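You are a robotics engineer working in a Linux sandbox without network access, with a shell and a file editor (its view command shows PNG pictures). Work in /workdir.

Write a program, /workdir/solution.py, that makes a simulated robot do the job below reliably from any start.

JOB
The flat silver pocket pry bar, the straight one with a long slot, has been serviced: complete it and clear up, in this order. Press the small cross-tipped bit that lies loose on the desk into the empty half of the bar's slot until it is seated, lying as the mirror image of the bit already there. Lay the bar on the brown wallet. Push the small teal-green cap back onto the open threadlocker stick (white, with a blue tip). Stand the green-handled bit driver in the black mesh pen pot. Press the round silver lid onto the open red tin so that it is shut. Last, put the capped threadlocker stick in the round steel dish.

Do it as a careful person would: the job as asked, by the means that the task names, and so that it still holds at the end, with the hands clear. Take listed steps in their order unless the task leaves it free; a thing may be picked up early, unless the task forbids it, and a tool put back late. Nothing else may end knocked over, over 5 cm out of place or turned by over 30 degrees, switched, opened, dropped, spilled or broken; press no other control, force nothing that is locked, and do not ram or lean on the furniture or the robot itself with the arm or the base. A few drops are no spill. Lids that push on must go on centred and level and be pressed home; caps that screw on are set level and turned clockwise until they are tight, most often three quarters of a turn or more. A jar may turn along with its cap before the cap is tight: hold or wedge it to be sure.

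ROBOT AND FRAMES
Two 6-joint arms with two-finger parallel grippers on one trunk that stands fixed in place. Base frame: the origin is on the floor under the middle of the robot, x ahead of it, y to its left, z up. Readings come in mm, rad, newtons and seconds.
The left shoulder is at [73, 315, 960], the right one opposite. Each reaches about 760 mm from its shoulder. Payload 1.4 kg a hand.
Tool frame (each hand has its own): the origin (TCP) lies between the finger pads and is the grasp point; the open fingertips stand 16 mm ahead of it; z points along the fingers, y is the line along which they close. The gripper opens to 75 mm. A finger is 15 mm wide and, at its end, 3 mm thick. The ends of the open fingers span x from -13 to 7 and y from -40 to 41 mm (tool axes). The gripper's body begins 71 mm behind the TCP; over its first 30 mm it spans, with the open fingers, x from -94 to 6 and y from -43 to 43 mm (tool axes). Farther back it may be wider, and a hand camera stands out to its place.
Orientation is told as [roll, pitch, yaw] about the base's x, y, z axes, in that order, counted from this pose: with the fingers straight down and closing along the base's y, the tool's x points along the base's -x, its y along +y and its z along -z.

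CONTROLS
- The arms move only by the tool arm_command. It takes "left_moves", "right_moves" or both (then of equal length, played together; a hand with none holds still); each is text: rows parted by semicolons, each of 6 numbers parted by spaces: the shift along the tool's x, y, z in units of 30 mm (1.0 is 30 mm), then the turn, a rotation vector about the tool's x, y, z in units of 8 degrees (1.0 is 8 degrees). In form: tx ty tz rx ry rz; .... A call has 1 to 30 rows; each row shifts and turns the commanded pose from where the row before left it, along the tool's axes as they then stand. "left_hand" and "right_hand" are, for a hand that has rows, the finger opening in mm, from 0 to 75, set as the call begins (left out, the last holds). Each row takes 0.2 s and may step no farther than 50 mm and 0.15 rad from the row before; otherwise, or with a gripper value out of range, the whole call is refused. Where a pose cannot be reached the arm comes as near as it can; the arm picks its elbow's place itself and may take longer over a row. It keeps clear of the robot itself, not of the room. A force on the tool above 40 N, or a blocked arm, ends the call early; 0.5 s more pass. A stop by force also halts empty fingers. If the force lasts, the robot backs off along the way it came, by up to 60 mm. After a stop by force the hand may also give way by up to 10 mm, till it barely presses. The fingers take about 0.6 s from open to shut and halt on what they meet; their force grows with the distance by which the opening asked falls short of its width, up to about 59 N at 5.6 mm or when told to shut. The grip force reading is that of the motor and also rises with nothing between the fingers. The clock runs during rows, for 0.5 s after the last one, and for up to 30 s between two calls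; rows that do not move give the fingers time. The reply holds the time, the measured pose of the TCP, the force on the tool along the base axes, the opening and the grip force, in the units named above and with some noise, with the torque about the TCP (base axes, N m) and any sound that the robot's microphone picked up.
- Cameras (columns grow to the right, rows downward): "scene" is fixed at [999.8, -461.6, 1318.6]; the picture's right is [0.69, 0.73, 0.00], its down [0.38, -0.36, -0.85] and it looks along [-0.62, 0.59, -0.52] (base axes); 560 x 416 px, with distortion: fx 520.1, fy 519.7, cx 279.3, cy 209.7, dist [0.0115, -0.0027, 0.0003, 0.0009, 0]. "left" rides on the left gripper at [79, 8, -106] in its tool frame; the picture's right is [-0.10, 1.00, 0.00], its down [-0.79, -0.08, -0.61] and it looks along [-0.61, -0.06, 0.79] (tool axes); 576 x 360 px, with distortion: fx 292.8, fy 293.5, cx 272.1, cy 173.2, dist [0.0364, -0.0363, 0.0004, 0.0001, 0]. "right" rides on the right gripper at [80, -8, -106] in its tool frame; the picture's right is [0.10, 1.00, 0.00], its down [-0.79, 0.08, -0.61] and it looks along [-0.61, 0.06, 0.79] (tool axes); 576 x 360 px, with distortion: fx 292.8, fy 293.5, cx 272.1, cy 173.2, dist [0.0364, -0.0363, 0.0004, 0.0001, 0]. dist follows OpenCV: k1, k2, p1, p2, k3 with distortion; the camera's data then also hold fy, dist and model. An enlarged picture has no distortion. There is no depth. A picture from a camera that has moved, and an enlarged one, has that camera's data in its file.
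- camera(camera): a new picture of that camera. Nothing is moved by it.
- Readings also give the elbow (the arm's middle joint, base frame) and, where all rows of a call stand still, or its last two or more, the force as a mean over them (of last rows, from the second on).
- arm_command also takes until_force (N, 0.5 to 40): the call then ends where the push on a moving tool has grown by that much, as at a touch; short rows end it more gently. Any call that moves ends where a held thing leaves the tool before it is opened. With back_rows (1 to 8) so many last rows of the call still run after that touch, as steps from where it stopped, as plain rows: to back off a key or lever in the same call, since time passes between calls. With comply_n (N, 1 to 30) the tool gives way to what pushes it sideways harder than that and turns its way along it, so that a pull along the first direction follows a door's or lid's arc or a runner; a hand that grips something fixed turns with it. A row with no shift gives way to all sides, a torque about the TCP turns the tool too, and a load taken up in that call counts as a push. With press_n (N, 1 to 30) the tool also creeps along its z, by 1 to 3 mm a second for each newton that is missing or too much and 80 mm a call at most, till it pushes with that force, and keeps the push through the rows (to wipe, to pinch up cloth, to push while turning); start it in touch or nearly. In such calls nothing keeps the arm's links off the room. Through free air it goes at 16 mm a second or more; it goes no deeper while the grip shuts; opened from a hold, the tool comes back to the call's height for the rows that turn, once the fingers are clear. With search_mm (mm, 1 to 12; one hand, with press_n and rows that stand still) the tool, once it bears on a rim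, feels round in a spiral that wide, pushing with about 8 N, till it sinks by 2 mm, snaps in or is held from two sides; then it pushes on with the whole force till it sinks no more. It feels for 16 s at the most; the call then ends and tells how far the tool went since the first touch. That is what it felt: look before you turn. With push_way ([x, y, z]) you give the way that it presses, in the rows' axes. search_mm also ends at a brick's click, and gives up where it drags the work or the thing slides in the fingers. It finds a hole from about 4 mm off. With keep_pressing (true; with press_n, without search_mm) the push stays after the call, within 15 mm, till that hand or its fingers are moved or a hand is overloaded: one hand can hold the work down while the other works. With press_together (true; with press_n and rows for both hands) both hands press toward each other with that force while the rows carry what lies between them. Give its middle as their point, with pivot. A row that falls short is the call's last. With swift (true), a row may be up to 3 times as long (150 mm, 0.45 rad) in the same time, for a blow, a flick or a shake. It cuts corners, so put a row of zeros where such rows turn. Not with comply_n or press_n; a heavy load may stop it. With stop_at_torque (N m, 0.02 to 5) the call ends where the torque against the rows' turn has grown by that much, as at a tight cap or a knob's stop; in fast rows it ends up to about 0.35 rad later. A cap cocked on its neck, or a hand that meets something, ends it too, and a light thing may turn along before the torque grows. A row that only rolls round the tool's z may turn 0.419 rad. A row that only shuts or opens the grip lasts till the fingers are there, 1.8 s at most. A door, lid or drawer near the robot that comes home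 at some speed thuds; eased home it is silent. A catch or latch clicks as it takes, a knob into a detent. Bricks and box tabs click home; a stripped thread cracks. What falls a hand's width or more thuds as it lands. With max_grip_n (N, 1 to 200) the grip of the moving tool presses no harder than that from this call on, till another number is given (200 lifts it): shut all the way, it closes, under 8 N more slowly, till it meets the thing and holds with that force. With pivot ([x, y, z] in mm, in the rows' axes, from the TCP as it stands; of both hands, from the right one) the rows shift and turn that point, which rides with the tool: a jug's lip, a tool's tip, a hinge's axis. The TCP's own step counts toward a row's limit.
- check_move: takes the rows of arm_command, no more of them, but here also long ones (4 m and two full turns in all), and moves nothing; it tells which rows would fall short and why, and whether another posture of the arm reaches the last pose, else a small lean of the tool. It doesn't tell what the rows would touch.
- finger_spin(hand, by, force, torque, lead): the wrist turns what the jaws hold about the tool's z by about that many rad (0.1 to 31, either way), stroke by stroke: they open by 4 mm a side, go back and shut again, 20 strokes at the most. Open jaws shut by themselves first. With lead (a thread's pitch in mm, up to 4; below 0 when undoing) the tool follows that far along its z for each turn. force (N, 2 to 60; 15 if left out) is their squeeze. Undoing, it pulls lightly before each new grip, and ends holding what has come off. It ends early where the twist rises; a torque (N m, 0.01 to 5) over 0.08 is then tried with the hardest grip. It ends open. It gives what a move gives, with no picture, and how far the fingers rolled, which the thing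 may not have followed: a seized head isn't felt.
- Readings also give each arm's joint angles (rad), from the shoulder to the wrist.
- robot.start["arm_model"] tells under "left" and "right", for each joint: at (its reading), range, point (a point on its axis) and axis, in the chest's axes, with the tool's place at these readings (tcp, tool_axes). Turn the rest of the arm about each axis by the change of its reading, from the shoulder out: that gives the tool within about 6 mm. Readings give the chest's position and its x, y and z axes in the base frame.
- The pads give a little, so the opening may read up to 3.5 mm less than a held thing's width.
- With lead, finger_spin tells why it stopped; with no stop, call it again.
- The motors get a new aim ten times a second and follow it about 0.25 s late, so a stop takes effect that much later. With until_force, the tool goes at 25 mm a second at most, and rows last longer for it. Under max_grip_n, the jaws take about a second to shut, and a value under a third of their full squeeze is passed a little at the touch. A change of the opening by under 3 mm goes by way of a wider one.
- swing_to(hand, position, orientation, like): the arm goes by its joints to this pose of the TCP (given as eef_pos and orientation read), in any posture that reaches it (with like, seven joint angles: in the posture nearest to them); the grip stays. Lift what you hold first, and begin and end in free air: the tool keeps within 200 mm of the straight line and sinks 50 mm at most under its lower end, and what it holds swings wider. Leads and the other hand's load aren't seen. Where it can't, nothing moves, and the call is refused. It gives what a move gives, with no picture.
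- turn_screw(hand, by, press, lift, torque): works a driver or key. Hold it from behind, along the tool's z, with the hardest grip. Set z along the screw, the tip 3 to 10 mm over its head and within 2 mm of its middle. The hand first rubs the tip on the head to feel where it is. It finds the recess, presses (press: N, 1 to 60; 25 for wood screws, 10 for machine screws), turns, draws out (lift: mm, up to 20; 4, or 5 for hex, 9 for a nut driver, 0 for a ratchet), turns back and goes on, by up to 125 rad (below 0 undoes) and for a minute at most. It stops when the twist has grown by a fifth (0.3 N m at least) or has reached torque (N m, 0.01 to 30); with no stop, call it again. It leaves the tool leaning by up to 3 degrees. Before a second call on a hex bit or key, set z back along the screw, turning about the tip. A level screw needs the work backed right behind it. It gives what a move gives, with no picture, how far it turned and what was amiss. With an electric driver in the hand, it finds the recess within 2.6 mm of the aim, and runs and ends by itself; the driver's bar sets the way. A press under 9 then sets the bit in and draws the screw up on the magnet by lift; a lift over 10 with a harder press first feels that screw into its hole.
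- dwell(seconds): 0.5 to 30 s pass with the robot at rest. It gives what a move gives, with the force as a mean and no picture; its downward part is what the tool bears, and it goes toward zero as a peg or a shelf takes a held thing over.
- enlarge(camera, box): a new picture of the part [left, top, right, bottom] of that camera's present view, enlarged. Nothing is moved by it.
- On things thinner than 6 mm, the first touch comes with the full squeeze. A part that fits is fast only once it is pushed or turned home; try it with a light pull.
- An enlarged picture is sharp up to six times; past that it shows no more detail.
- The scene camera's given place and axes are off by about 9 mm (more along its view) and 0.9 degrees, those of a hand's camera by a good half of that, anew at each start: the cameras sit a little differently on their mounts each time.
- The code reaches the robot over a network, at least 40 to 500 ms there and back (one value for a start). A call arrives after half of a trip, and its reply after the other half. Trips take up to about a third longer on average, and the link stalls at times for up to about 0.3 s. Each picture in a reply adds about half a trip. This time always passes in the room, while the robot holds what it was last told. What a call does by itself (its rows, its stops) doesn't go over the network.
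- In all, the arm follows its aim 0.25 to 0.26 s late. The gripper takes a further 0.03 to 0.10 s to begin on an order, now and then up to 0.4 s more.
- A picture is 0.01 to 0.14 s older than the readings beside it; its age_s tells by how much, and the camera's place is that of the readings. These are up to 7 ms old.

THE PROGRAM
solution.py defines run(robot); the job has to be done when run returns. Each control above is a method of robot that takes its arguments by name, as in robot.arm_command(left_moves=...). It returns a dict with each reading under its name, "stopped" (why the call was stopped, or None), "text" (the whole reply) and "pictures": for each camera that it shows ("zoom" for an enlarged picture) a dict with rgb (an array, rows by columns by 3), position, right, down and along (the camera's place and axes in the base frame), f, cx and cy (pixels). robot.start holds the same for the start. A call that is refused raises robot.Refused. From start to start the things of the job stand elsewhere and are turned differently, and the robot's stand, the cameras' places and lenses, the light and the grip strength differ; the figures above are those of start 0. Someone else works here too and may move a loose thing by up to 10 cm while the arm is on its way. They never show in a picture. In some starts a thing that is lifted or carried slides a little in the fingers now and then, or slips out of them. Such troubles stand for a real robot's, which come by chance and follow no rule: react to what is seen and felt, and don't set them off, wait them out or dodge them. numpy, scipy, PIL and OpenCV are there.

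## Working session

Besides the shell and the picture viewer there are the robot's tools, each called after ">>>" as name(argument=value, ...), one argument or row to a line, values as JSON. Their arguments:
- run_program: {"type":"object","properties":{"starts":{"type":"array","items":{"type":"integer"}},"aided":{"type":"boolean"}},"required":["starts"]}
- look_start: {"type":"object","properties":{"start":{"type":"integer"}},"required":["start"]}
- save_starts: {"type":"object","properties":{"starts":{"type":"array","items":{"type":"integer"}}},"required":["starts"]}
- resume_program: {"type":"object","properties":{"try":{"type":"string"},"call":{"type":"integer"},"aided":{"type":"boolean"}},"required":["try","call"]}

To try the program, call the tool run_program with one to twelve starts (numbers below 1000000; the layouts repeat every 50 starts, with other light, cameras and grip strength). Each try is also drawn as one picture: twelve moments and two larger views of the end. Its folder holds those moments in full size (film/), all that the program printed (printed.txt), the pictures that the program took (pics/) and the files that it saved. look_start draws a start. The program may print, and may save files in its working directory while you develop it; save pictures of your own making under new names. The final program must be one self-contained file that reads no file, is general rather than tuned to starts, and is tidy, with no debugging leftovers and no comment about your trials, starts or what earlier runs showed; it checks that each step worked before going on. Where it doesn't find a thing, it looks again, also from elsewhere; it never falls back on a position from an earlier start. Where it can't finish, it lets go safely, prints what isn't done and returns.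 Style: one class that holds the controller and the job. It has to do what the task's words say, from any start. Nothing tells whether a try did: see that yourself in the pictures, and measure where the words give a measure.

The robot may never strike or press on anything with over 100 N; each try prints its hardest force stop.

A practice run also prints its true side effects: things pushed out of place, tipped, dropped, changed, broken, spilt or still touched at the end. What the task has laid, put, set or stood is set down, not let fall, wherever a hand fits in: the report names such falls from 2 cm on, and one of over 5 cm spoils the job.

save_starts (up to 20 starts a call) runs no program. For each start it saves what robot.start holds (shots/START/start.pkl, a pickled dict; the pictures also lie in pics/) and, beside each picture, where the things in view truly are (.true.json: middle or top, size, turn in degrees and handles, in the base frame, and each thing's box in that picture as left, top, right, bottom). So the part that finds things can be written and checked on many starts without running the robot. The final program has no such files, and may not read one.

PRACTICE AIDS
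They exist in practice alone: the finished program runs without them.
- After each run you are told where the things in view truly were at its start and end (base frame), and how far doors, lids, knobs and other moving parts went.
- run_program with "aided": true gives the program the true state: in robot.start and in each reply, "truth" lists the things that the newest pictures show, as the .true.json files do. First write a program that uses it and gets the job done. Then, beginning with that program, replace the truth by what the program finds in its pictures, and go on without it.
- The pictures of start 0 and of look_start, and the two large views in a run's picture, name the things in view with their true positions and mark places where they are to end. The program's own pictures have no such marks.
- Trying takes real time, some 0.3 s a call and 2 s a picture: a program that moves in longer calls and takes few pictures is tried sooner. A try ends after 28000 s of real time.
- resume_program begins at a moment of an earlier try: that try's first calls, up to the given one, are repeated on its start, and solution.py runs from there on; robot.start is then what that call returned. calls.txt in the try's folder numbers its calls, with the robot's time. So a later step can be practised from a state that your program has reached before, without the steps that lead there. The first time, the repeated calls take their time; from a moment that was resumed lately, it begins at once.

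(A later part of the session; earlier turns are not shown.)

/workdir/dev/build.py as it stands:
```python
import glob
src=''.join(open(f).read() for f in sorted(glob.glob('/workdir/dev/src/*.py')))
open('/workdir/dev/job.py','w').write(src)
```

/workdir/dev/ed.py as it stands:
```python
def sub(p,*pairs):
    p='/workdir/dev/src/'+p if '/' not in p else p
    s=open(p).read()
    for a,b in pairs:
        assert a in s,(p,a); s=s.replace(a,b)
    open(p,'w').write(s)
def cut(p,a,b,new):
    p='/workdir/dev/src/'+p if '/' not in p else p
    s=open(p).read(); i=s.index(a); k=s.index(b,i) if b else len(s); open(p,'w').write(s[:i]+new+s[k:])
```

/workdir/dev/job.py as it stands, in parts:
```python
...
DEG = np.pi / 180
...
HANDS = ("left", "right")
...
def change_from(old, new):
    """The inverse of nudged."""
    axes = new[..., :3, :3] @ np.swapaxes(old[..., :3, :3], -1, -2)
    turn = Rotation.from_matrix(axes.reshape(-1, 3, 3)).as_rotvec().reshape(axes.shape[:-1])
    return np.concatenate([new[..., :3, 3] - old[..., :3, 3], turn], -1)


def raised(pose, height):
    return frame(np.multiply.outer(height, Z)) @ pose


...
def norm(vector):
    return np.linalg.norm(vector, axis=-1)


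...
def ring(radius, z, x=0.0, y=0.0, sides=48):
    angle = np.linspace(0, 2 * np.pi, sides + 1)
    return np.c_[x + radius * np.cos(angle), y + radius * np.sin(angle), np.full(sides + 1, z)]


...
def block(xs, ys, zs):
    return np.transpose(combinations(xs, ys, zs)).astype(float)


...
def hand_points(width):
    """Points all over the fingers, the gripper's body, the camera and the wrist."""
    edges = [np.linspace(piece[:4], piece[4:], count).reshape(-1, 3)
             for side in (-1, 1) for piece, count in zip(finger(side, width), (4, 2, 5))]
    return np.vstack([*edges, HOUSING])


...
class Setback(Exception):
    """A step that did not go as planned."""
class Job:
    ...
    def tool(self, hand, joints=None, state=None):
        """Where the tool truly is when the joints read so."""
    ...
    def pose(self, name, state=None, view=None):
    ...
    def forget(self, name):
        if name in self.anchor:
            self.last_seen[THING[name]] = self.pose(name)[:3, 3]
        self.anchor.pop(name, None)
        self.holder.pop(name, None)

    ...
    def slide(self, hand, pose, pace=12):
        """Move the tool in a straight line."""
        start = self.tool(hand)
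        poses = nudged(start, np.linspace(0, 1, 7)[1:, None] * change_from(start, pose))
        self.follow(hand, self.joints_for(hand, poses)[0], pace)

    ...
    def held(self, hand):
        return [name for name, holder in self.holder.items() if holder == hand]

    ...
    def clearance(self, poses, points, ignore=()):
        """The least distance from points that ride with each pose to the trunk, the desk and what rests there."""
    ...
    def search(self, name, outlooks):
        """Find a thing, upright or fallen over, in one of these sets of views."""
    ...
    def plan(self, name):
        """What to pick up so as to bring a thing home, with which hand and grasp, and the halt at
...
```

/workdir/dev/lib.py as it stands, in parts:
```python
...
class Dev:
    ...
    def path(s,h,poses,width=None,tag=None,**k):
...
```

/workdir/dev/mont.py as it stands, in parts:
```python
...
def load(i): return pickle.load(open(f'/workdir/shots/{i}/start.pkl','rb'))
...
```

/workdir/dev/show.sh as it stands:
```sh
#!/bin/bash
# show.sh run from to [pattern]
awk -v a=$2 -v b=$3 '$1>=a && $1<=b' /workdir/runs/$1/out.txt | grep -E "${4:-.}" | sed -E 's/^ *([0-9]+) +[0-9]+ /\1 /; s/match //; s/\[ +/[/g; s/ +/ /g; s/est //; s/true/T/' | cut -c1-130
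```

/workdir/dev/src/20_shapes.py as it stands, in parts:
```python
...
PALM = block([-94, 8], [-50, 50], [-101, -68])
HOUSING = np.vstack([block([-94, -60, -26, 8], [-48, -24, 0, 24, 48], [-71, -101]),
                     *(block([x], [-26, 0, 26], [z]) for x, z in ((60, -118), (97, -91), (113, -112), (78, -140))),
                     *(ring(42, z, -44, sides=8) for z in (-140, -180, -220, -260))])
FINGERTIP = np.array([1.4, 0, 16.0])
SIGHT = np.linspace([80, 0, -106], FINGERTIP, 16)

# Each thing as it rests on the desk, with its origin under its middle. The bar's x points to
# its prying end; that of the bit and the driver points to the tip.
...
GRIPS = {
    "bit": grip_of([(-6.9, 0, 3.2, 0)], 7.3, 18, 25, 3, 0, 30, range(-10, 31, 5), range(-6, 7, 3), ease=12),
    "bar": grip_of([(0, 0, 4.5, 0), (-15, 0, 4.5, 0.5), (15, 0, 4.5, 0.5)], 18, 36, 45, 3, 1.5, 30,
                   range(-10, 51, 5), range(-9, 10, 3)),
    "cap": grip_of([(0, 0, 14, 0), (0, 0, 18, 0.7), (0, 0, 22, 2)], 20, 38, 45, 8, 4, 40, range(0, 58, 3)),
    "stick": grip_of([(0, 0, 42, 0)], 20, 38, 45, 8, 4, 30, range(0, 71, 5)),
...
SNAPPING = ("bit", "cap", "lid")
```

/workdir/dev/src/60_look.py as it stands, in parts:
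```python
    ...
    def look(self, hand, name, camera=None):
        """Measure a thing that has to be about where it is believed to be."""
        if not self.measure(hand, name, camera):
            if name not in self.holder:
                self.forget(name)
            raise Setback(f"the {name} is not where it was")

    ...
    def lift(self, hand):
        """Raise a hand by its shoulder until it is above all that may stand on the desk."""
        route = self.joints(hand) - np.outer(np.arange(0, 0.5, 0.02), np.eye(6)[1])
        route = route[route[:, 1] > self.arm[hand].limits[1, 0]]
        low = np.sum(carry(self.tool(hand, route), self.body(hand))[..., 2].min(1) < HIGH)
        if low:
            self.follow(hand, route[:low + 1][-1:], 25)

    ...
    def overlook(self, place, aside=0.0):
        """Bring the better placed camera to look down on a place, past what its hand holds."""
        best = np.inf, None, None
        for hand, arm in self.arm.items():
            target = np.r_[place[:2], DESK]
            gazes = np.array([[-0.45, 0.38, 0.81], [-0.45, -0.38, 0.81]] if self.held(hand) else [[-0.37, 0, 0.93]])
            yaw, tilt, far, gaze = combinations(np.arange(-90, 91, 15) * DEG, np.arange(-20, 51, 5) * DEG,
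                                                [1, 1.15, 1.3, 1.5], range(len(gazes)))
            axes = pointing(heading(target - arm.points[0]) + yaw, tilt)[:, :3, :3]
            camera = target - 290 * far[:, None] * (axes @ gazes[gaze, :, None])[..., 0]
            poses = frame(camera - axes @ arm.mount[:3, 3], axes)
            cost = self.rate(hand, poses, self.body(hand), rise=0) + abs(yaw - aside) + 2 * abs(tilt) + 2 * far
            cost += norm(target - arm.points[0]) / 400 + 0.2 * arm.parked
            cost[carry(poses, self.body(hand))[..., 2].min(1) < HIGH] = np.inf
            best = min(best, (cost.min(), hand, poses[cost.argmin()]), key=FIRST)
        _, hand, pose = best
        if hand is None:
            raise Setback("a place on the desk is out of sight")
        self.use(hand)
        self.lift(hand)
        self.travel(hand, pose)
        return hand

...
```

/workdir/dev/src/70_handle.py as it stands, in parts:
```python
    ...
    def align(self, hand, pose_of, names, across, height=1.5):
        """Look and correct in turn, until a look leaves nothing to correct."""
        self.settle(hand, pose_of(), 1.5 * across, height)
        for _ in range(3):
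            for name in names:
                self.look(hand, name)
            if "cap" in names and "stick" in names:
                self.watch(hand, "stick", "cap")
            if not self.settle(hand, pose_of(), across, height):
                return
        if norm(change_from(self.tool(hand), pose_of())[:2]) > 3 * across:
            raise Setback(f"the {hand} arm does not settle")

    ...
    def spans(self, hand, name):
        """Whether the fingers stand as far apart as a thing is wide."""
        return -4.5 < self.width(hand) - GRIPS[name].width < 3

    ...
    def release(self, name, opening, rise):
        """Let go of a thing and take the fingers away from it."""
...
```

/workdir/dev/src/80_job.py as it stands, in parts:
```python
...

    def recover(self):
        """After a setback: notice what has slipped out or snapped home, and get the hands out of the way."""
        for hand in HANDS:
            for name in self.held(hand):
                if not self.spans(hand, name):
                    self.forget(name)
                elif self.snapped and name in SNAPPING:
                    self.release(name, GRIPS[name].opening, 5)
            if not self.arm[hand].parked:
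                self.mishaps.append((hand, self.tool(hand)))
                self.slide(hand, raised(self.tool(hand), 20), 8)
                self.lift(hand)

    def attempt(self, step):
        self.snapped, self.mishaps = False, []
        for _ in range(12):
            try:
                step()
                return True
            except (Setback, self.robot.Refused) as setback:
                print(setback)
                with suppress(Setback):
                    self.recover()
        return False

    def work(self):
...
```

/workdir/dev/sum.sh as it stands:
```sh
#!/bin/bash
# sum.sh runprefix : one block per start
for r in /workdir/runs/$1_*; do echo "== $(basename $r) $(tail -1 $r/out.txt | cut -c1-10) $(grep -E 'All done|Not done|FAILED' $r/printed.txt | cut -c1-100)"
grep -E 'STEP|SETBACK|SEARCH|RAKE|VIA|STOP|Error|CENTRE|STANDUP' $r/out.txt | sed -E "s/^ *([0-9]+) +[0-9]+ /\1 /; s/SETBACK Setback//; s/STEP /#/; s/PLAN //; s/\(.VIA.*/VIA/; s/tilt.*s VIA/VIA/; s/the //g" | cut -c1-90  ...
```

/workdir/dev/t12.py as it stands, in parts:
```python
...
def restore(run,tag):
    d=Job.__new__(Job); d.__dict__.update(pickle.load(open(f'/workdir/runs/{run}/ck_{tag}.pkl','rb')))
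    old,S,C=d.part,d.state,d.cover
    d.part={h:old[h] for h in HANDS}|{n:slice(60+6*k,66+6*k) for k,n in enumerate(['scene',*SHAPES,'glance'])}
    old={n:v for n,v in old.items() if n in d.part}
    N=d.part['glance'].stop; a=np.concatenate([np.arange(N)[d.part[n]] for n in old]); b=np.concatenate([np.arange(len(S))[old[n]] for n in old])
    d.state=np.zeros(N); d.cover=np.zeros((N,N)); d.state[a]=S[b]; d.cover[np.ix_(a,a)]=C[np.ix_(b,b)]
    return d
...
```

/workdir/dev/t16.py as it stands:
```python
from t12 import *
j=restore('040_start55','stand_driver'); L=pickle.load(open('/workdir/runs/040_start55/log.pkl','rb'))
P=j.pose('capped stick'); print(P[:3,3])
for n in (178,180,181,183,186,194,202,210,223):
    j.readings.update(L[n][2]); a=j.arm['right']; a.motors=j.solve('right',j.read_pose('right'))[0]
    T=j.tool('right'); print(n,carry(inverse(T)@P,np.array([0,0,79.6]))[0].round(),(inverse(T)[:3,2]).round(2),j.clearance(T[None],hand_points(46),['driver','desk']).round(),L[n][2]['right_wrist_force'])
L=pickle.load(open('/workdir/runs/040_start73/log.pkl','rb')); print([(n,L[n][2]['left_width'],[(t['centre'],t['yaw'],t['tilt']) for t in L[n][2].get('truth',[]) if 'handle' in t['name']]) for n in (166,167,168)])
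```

```bash
cd /workdir; python - <<'E'
import glob,re,numpy as np,pickle,sys
sys.path.insert(0,'dev')
n=0
for f in sorted(glob.glob('runs/03[4-9]*/out.txt')+glob.glob('runs/040*/out.txt')):
    step=''
    for l in open(f):
        if 'STEP' in l: step=l.split()[-1]
        m=re.search(r'settle \d+ from \[(.*?)\] to \[(.*?)\]',l)
        if m:
            n+=1; e=np.array(m[2].split(),float)
            if np.linalg.norm(e)>5.5 and '040_start55' not in f: print(f[5:16],step,l.split()[0],m[1],'->',m[2])
print(n)
L=pickle.load(open('runs/040_start73/log.pkl','rb')); print([(n,L[n][2].get('left_width'),L[n][2].get('left_grasp_force'),[(t['centre'],t['yaw'],t['tilt']) for t in L[n][2].get('truth',[]) if 'handle' in t['name']]) for n in (166,167,168)])
E
grep -h "TAKE driver" runs/03[4-9]*/out.txt runs/040*/out.txt | awk '{print $6}' | sort -n | tr '\n' ' '
```

```text
034_start0/ step 48   0.2   0.  -13.2 -> -2.4 -0.2 -5.5
034_start0/ step 55 -2.2 -0.6 -5.4 -> -3.5 -0.5 -4.7
034_start0/ step 62 -3.3 -0.4 -4.9 -> -4.3 -1.4 -4.4
034_start0/ step 69 -3.7 -0.5 -4.7 -> -5.  -1.5 -4.4
034_start29 stand_driver 188   4.4  -2.1 -42.3 -> 3.1 2.  7. 
037_start38 seat_bit 93  0.2 -1.8 -9.8 -> -2.2 -0.5 -5.9
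1332
[(166, None, None, [([533.0, -103.0, 771.0], -135.0, 0)]), (167, 0.1, 38.1, [([540.0, -114.0, 771.0], -143.0, 0)]), (168, 46.1, 0.0, [([540.0, -114.0, 771.0], -143.0, 0)])]
21.8 21.8 24.5 24.5 24.5 24.6 24.6 24.6 24.6 24.7 24.7 24.7 24.7 24.7 24.8 24.8 24.8 24.8 24.8 24.8 24.8 24.8 24.9 24.9 24.9 24.9 24.9 24.9 25.0 25.0 25.0 25.1 25.1 25.1 25.1 25.3 25.3 
```

```bash
cd /workdir/dev; python - <<'E'
from ed import *
cut('20_shapes.py','HOUSING = ','FINGERTIP = ','''HOUSING = np.vstack([
    block(np.linspace(-94, 8, 8), np.linspace(-48, 48, 8), [-71]),
    block([-94, 8], np.linspace(-48, 48, 8), [-86, -101]), block([-68, -43, -18], [-48, 48], [-101]),
    *(block([x], np.linspace(-26, 26, 5), [z])
      for x, z in ((60, -118), (72, -109), (85, -100), (97, -91), (113, -112), (78, -140))),
    *(ring(42, z, -44, sides=12) for z in range(-140, -261, -24))])
''')
sub('60_look.py',('''np.arange(-20, 51, 5) * DEG,
                                                [1, 1.15, 1.3, 1.5], range(len(gazes)))''','''np.arange(-20, 51, 5) * DEG,
                                                [1, 1.15, 1.3, 1.5, 1.75, 2], range(len(gazes)))'''))
sub('70_handle.py',('''        for _ in range(3):
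            for name in names:
                self.look(hand, name)
''','''        for _ in range(3):
            if norm(change_from(self.tool(hand), pose_of())[:3]) > 10:
                raise Setback(f"the {hand} hand is held up")
            for name in names:
                self.look(hand, name)
'''))
cut('80_job.py','    def recover(self):','    def attempt(','''    def take_stock(self):
        """Notice what has slipped out of the fingers."""
        for name, hand in list(self.holder.items()):
            if not self.spans(hand, name):
                self.forget(name)

    def recover(self):
        """After a setback: let go of what has snapped home, and get the hands out of the way."""
        self.take_stock()
        for hand in HANDS:
            for name in self.held(hand):
                if self.snapped and name in SNAPPING:
                    self.release(name, GRIPS[name].opening, 5)
            if not self.arm[hand].parked:
                self.mishaps.append((hand, self.tool(hand)))
                self.slide(hand, raised(self.tool(hand), 20), 8)
                self.lift(hand)

''')
sub('80_job.py',('''                    self.recover()
''','''                    self.recover()
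                self.take_stock()
'''))
E
python build.py; cd /tmp/w; python /workdir/dev/t16.py 2>&1 | head -4; (python /workdir/dev/t8.py $(seq 0 2 39) > b0.txt 2>&1 & python /workdir/dev/t8.py $(seq 1 2 39) > b1.txt 2>&1; wait); sort -n b0.txt b1.txt > /workdir/dev/b.txt; cl(){ sed -E 's/\([0-9]+s\)//g; s/ [0-9.]+s$//' $1; }; diff <(cl /workdir/dev/a.txt) <(cl /workdir/dev/b.txt) | grep '^[<>]'
```

```text
[ 430.82 -138.98  760.  ]
178 [-21. -11. -55.] [ 0.51  0.   -0.86] [5.] [-1.9, 0.0, -0.7]
180 [-18. -12. -61.] [ 0.51  0.02 -0.86] [3.] [-5.0, -0.4, 8.5]
181 [-17. -13. -60.] [ 0.52  0.02 -0.86] [3.] [-6.4, -2.8, 9.2]
< 9 bit:l 0 bar:l 30 cap:r 24 dri:r 20 VIA driver[ 7. 29.]44 lid:l 5 cap:r 60
> 9 bit:l 0 bar:l 30 cap:r 27 dri:r 20 VIA driver[-13.  27.]0 lid:l 5 cap:r 60
< 35 bit:l 0 bar:l 25 cap:r 24 dri:r 10 lid:r 25 cap:r 55
> 35 bit:l 0 bar:l 25 cap:r 30 dri:r 10 lid:r 25 cap:r 55
```

```bash
cd /tmp/w; sed -i '$d' /workdir/dev/t16.py; cat >> /workdir/dev/t16.py <<'E'
j=restore('040_start55','stand_driver'); m,h,g,v=j.plan('driver'); T=j.pose(m)@g; print(m,h,g[:3,3].round(),v,j.clearance(T[None],hand_points(46),['driver','desk']))
E
python /workdir/dev/t16.py | tail -3; cat /workdir/solution.py
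```

```text
210 [-20.  -8. -65.] [ 0.53 -0.01 -0.85] [5.] [3.1, -0.1, 12.4]
223 [-10. -10. -76.] [ 0.5  -0.   -0.86] [-2.] [0.7, 0.2, 2.0]
driver right [-48.   2.  26.] None [6.61]
import sys; sys.path.insert(0,'/workdir/dev')
from devjob import *
run=runner(lambda d:d.work())
```

>>> run_program(
  starts=[58,55],
  aided=true,
)

```text
start 58: the program ran to its end; ended at 384 s after 263 calls; force stops 0; side effects: none; picture: runs/041_start58/film.png
truly, at the start (base frame, mm): pocket pry bar middle [494.0, 282.0, 764.0], turned -47.0 degrees; wallet middle [535.0, 121.0, 769.0], turned 139.0 degrees; threadlocker stick middle [429.0, 7.0, 794.0], turned 7.0 degrees; magnetic bit handle middle [516.0, -202.0, 771.0], turned 71.0 degrees; pen pot middle [786.0, -260.0, 809.0], turned 79.0 degrees; lever-lid tin middle [325.0, -13.0, 789.0], turned 88.0 degrees; steel parts dish middle [721.0, 40.0, 781.0], turned -108.0 degrees; socket-end screw middle [453.0, 327.0, 767.0], turned -47.0 degrees; notch screw middle [470.0, 309.0, 767.0], turned -47.0 degrees; pry bar cover plate middle [486.0, 291.0, 768.0], turned -47.0 degrees; flat bit middle [487.0, 290.0, 766.0], turned -47.0 degrees; tip-end screw middle [527.0, 246.0, 767.0], turned -47.0 degrees; cross bit middle [423.0, 154.0, 763.0], turned -45.0 degrees; tin lid middle [346.0, 106.0, 764.0], turned -45.0 degrees; threadlocker cap middle [585.0, -122.0, 772.0], turned -45.0 degrees; bunch of keys middle [700.0, 544.0, 763.0], turned -15.0 degrees
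truly, at the end (base frame, mm): pocket pry bar middle [535.0, 123.0, 782.0], turned -41.0 degrees; wallet middle [535.0, 121.0, 769.0], turned 139.0 degrees; threadlocker stick middle [685.0, 41.0, 808.0], turned 40.0 degrees; magnetic bit handle middle [785.0, -259.0, 820.0], turned -1.0 degrees; pen pot middle [785.0, -260.0, 809.0], turned 80.0 degrees; lever-lid tin middle [325.0, -12.0, 789.0], turned 88.0 degrees; steel parts dish middle [721.0, 40.0, 781.0], turned -107.0 degrees; vernier calliper middle [88.0, 515.0, 763.0], turned -45.0 degrees; polishing cloth middle [424.0, 821.0, 761.0]; bunch of keys middle [700.0, 544.0, 763.0], turned -15.0 degrees; pry bar cover plate middle [526.0, 131.0, 786.0], turned -41.0 degrees; flat bit middle [526.0, 130.0, 784.0], turned -41.0 degrees; kitchen scale middle [73.0, 787.0, 769.0], turned -43.0 degrees
All done.

start 55: the program ran to its end; ended at 789 s after 422 calls; force stops 0; side effects: none; picture: runs/041_start55/film.png
truly, at the start (base frame, mm): pocket pry bar middle [412.0, 341.0, 764.0], turned -47.0 degrees; wallet middle [491.0, 156.0, 769.0], turned 43.0 degrees; threadlocker stick middle [431.0, -137.0, 794.0], turned -91.0 degrees; magnetic bit handle middle [370.0, -69.0, 771.0], turned 139.0 degrees; pen pot middle [606.0, -231.0, 809.0], turned -53.0 degrees; lever-lid tin middle [309.0, 84.0, 789.0], turned 139.0 degrees; steel parts dish middle [591.0, 24.0, 781.0], turned 42.0 degrees; tip-end screw middle [445.0, 305.0, 767.0], turned -47.0 degrees; pry bar cover plate middle [403.0, 350.0, 768.0], turned -47.0 degrees; flat bit middle [404.0, 349.0, 766.0], turned -47.0 degrees; notch screw middle [387.0, 368.0, 767.0], turned -47.0 degrees; socket-end screw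 middle [370.0, 386.0, 767.0], turned -47.0 degrees; cross bit middle [341.0, 214.0, 763.0], turned -45.0 degrees; tin lid middle [276.0, 177.0, 764.0], turned -45.0 degrees; threadlocker cap middle [503.0, -62.0, 772.0], turned -45.0 degrees; wristwatch middle [743.0, 474.0, 765.0], turned -48.0 degrees
truly, at the end (base frame, mm): pocket pry bar middle [486.0, 151.0, 782.0], turned -107.0 degrees; wallet middle [490.0, 156.0, 769.0], turned 43.0 degrees; threadlocker stick middle [595.0, 23.0, 808.0], turned -76.0 degrees; magnetic bit handle middle [648.0, -299.0, 825.0], turned 169.0 degrees; pen pot middle [647.0, -296.0, 809.0], turned -52.0 degrees; lever-lid tin middle [309.0, 84.0, 789.0], turned 139.0 degrees; steel parts dish middle [591.0, 24.0, 781.0], turned 42.0 degrees; socket-end screw middle [504.0, 209.0, 785.0], turned -107.0 degrees; bunch of keys middle [629.0, 615.0, 763.0], turned -15.0 degrees; notch screw middle [498.0, 185.0, 785.0], turned -107.0 degrees; pry bar cover plate middle [490.0, 162.0, 786.0], turned -107.0 degrees; flat bit middle [490.0, 161.0, 784.0], turned -107.0 degrees; vernier calliper middle [6.0, 574.0, 763.0], turned -45.0 degrees; cross bit middle [480.0, 130.0, 784.0], turned -107.0 degrees; tin lid middle [309.0, 84.0, 817.0], turned -28.0 degrees; calliper slide middle [-19.0, 616.0, 764.0], slid to -0.0 (shut 0.0, open 100.0)
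truly, parts that move: calliper slide slides from 0 (shut) to 100 (open) mm: -0 at the start, -0 to -0 on the way, -0 at the end
the left arm was stopped: stopped in row 11 (left hand): the held thing left the tool; the commanded pose is now the measured one
the left arm was stopped: stopped in row 18 (left hand): the held thing left the tool; the commanded pose is now the measured one
no hand can take the bar where it belongs
the cap caught on the stick's tip
the pot is not where it was
All done.
```

```bash
cd /workdir; dev/sum.sh 041 | cut -c1-700; dev/show.sh 041_start55 70 200 'bar sc|SETB|PLAN|SOUND|TAKE' | cut -c1-125 | head -44; python dev/build.py; cp dev/job.py solution.py; cp dev/job.py dev/final_v1.py
```

```text
== 041_start55 421   787  All done.
0 #find_all;33 #seat_bit;71 #lay_bar;82 STOP clock: 153.0;83 ('left arm was stopped: stopped in row 11 (left hand): held thing left tool; commanded ;85 SEARCH bar ;102 STOP clock: 195.1;103 ('left arm was stopped: stopped in row 18 (left hand): held thing left tool; commanded;105 SEARCH bar ;111 RAKE bar [474 228 777] -96 14;111 ('no hand can take bar where it belongs');112 SEARCH bar ;118 SEARCH wallet ;148 #cap_stick;192 ("cap caught on stick's tip");249 #stand_driver;290 ('pot is not where it was');291 SEARCH pot ;318 #shut_tin;389 #put_stick;
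== 041_start58 262   383  All done.
0 #find_all;33 #seat_bit;85 #lay_bar;109 #cap_stick;160 #stand_driver;188 #shut_tin;235 #put_stick;
71 PLAN bar left tilt 5 [0. 0. 18.] 0.6s 
74 l f760 bar sc0.81 q0.93 sh0.60 su1 [410.6 338.7 763.5] -47 0 T [412 341 764] -47 0
76 l f708 bar sc0.77 q0.97 sh0.58 su1 [410.7 338.7 763.5] -47 0 T [412 341 764] -47 0
78 l f689 bar sc0.72 q0.94 sh0.57 su1 [410.7 338.7 763.5] -47 0 T [412 341 764] -47 0
79 TAKE bar width 17.5 [2.2 0.9 17.3]
81 l f635 bar sc0.66 q0.89 sh0.54 su0 [410. 337.4 775.3] -47 0 T [411 340 776] -47 0
83 SETBACK Setback('the left arm was stopped: stopped in row 11 (left hand): the held thing left the tool; the commanded pose
91 l f792 bar sc0.64 q0.54 sh0.99 su0 [429.8 311.3 763.5] 149 0 T [435 313 764] -31 0
91 l f792 bar sc0.84 q0.86 sh0.99 su1 [432.6 309.7 763.5] -31 0 T [435 313 764] -31 0
91 l f792 upturned bar sc0.57 q0.51 sh1.00 su2 [431.9 309.1 767.2] 149 0 T [435 313 764] -31 0
91 l f792 upturned bar sc0.62 q0.53 sh1.00 su1 [430. 310.3 767.2] -31 0 T [435 313 764] -31 0
91 PLAN bar left tilt 5 [3. 0. 18.] 0.6s 
94 l f695 bar sc0.79 q0.96 sh0.63 su1 [433. 310.2 763.5] -31 0 T [435 313 764] -31 0
96 l f651 bar sc0.64 q0.92 sh0.60 su1 [433.1 310.4 763.5] -31 0 T [435 313 764] -31 0
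98 l f620 bar sc0.71 q0.91 sh0.60 su1 [433.2 310.4 763.5] -31 0 T [435 313 764] -31 0
99 TAKE bar width 17.7 [-0.4 0.8 17.5]
101 l f583 bar sc0.64 q0.83 sh0.57 su0 [433. 309.9 774.4] -30 0 T [435 312 774] -31 0
103 SETBACK Setback('the left arm was stopped: stopped in row 18 (left hand): the held thing left the tool; the commanded pos
111 l f622 bar sc0.74 q0.48 sh0.46 su3 [473.6 217.6 763.5] 86 0 T [474 228 777] -96 14
111 l f622 bar sc0.72 q0.49 sh0.68 su1 [476.3 229.8 763.5] -93 0 T [474 228 777] -96 14
111 l f622 upturned bar sc0.65 q0.46 sh0.66 su3 [473.6 226.7 767.2] 86 0 T [474 228 777] -96 14
111 l f622 upturned bar sc0.60 q0.47 sh0.66 su1 [473.7 227.1 767.2] -95 0 T [474 228 777] -96 14
111 SETBACK Setback('no hand can take the bar where it belongs')
118 l f598 bar sc0.61 q0.55 sh0.99 su20 [475.3 211.6 763.5] 86 0 T [474 228 777] -96 14
118 l f598 bar sc0.73 q0.63 sh1.00 su7 [476.4 224.3 763.5] -93 0 T [474 228 777] -96 14
118 l f598 upturned bar sc0.54 q0.47 sh1.00 su13 [475.5 222.8 767.3] 87 0 T [474 228 777] -96 14
118 l f598 upturned bar sc0.56 q0.43 sh1.00 su6 [475.3 228.6 767.2] -94 0 T [474 228 777] -96 14
124 PLAN bar left tilt 0 [-16. 0. 18.] 1.1s 
127 l f701 bar sc0.72 q0.32 sh0.41 su12 [475.5 226.5 763.5] -93 0 T [474 228 777] -96 14
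127 l f701 bar sc0.76 q0.82 sh0.47 su5 [472.6 229.5 763.5] -97 0 T [474 228 777] -96 14
131 l f585 bar sc0.69 q0.65 sh0.48 su5 [472.8 229.5 763.5] -97 0 T [474 228 777] -96 14
131 l f585 bar sc0.72 q0.58 sh0.51 su1 [473.1 231.8 763.5] -97 0 T [474 228 777] -96 14
133 l f519 bar sc0.71 q0.61 sh0.48 su1 [472.8 229.4 763.5] -97 0 T [474 228 777] -96 14
133 l f519 bar sc0.74 q0.62 sh0.50 su3 [473. 232.1 763.5] -96 0 T [474 228 777] -96 14
134 TAKE bar width 18.0 [15.6 -0.1 17.7]
136 l f506 bar sc0.67 q0.65 sh0.70 su13 [470. 229. 770.1] -96 7 T [470 229 786] -96 10
136 l f506 bar sc0.68 q0.64 sh0.71 su6 [470.2 229.6 768.2] -96 8 T [470 229 786] -96 10
138 l f537 bar sc0.71 q0.52 sh0.65 su24 [485.1 154.6 814.9] -107 1 T [483 150 827] -107 4
138 l f537 bar sc0.69 q0.49 sh0.65 su13 [484.7 157.2 811.3] -106 7 T [483 150 827] -107 4
147 l f666 bar sc0.77 q0.95 sh0.64 su13 [487.1 154.3 777.3] -107 0 T [486 151 782] -107 0
148 PLAN cap right tilt 15 [-1. -0. 22.] 2.4s 
164 TAKE cap width 19.3 [5.8 0.5 23.2]
192 SETBACK Setback("the cap caught on the stick's tip")
```

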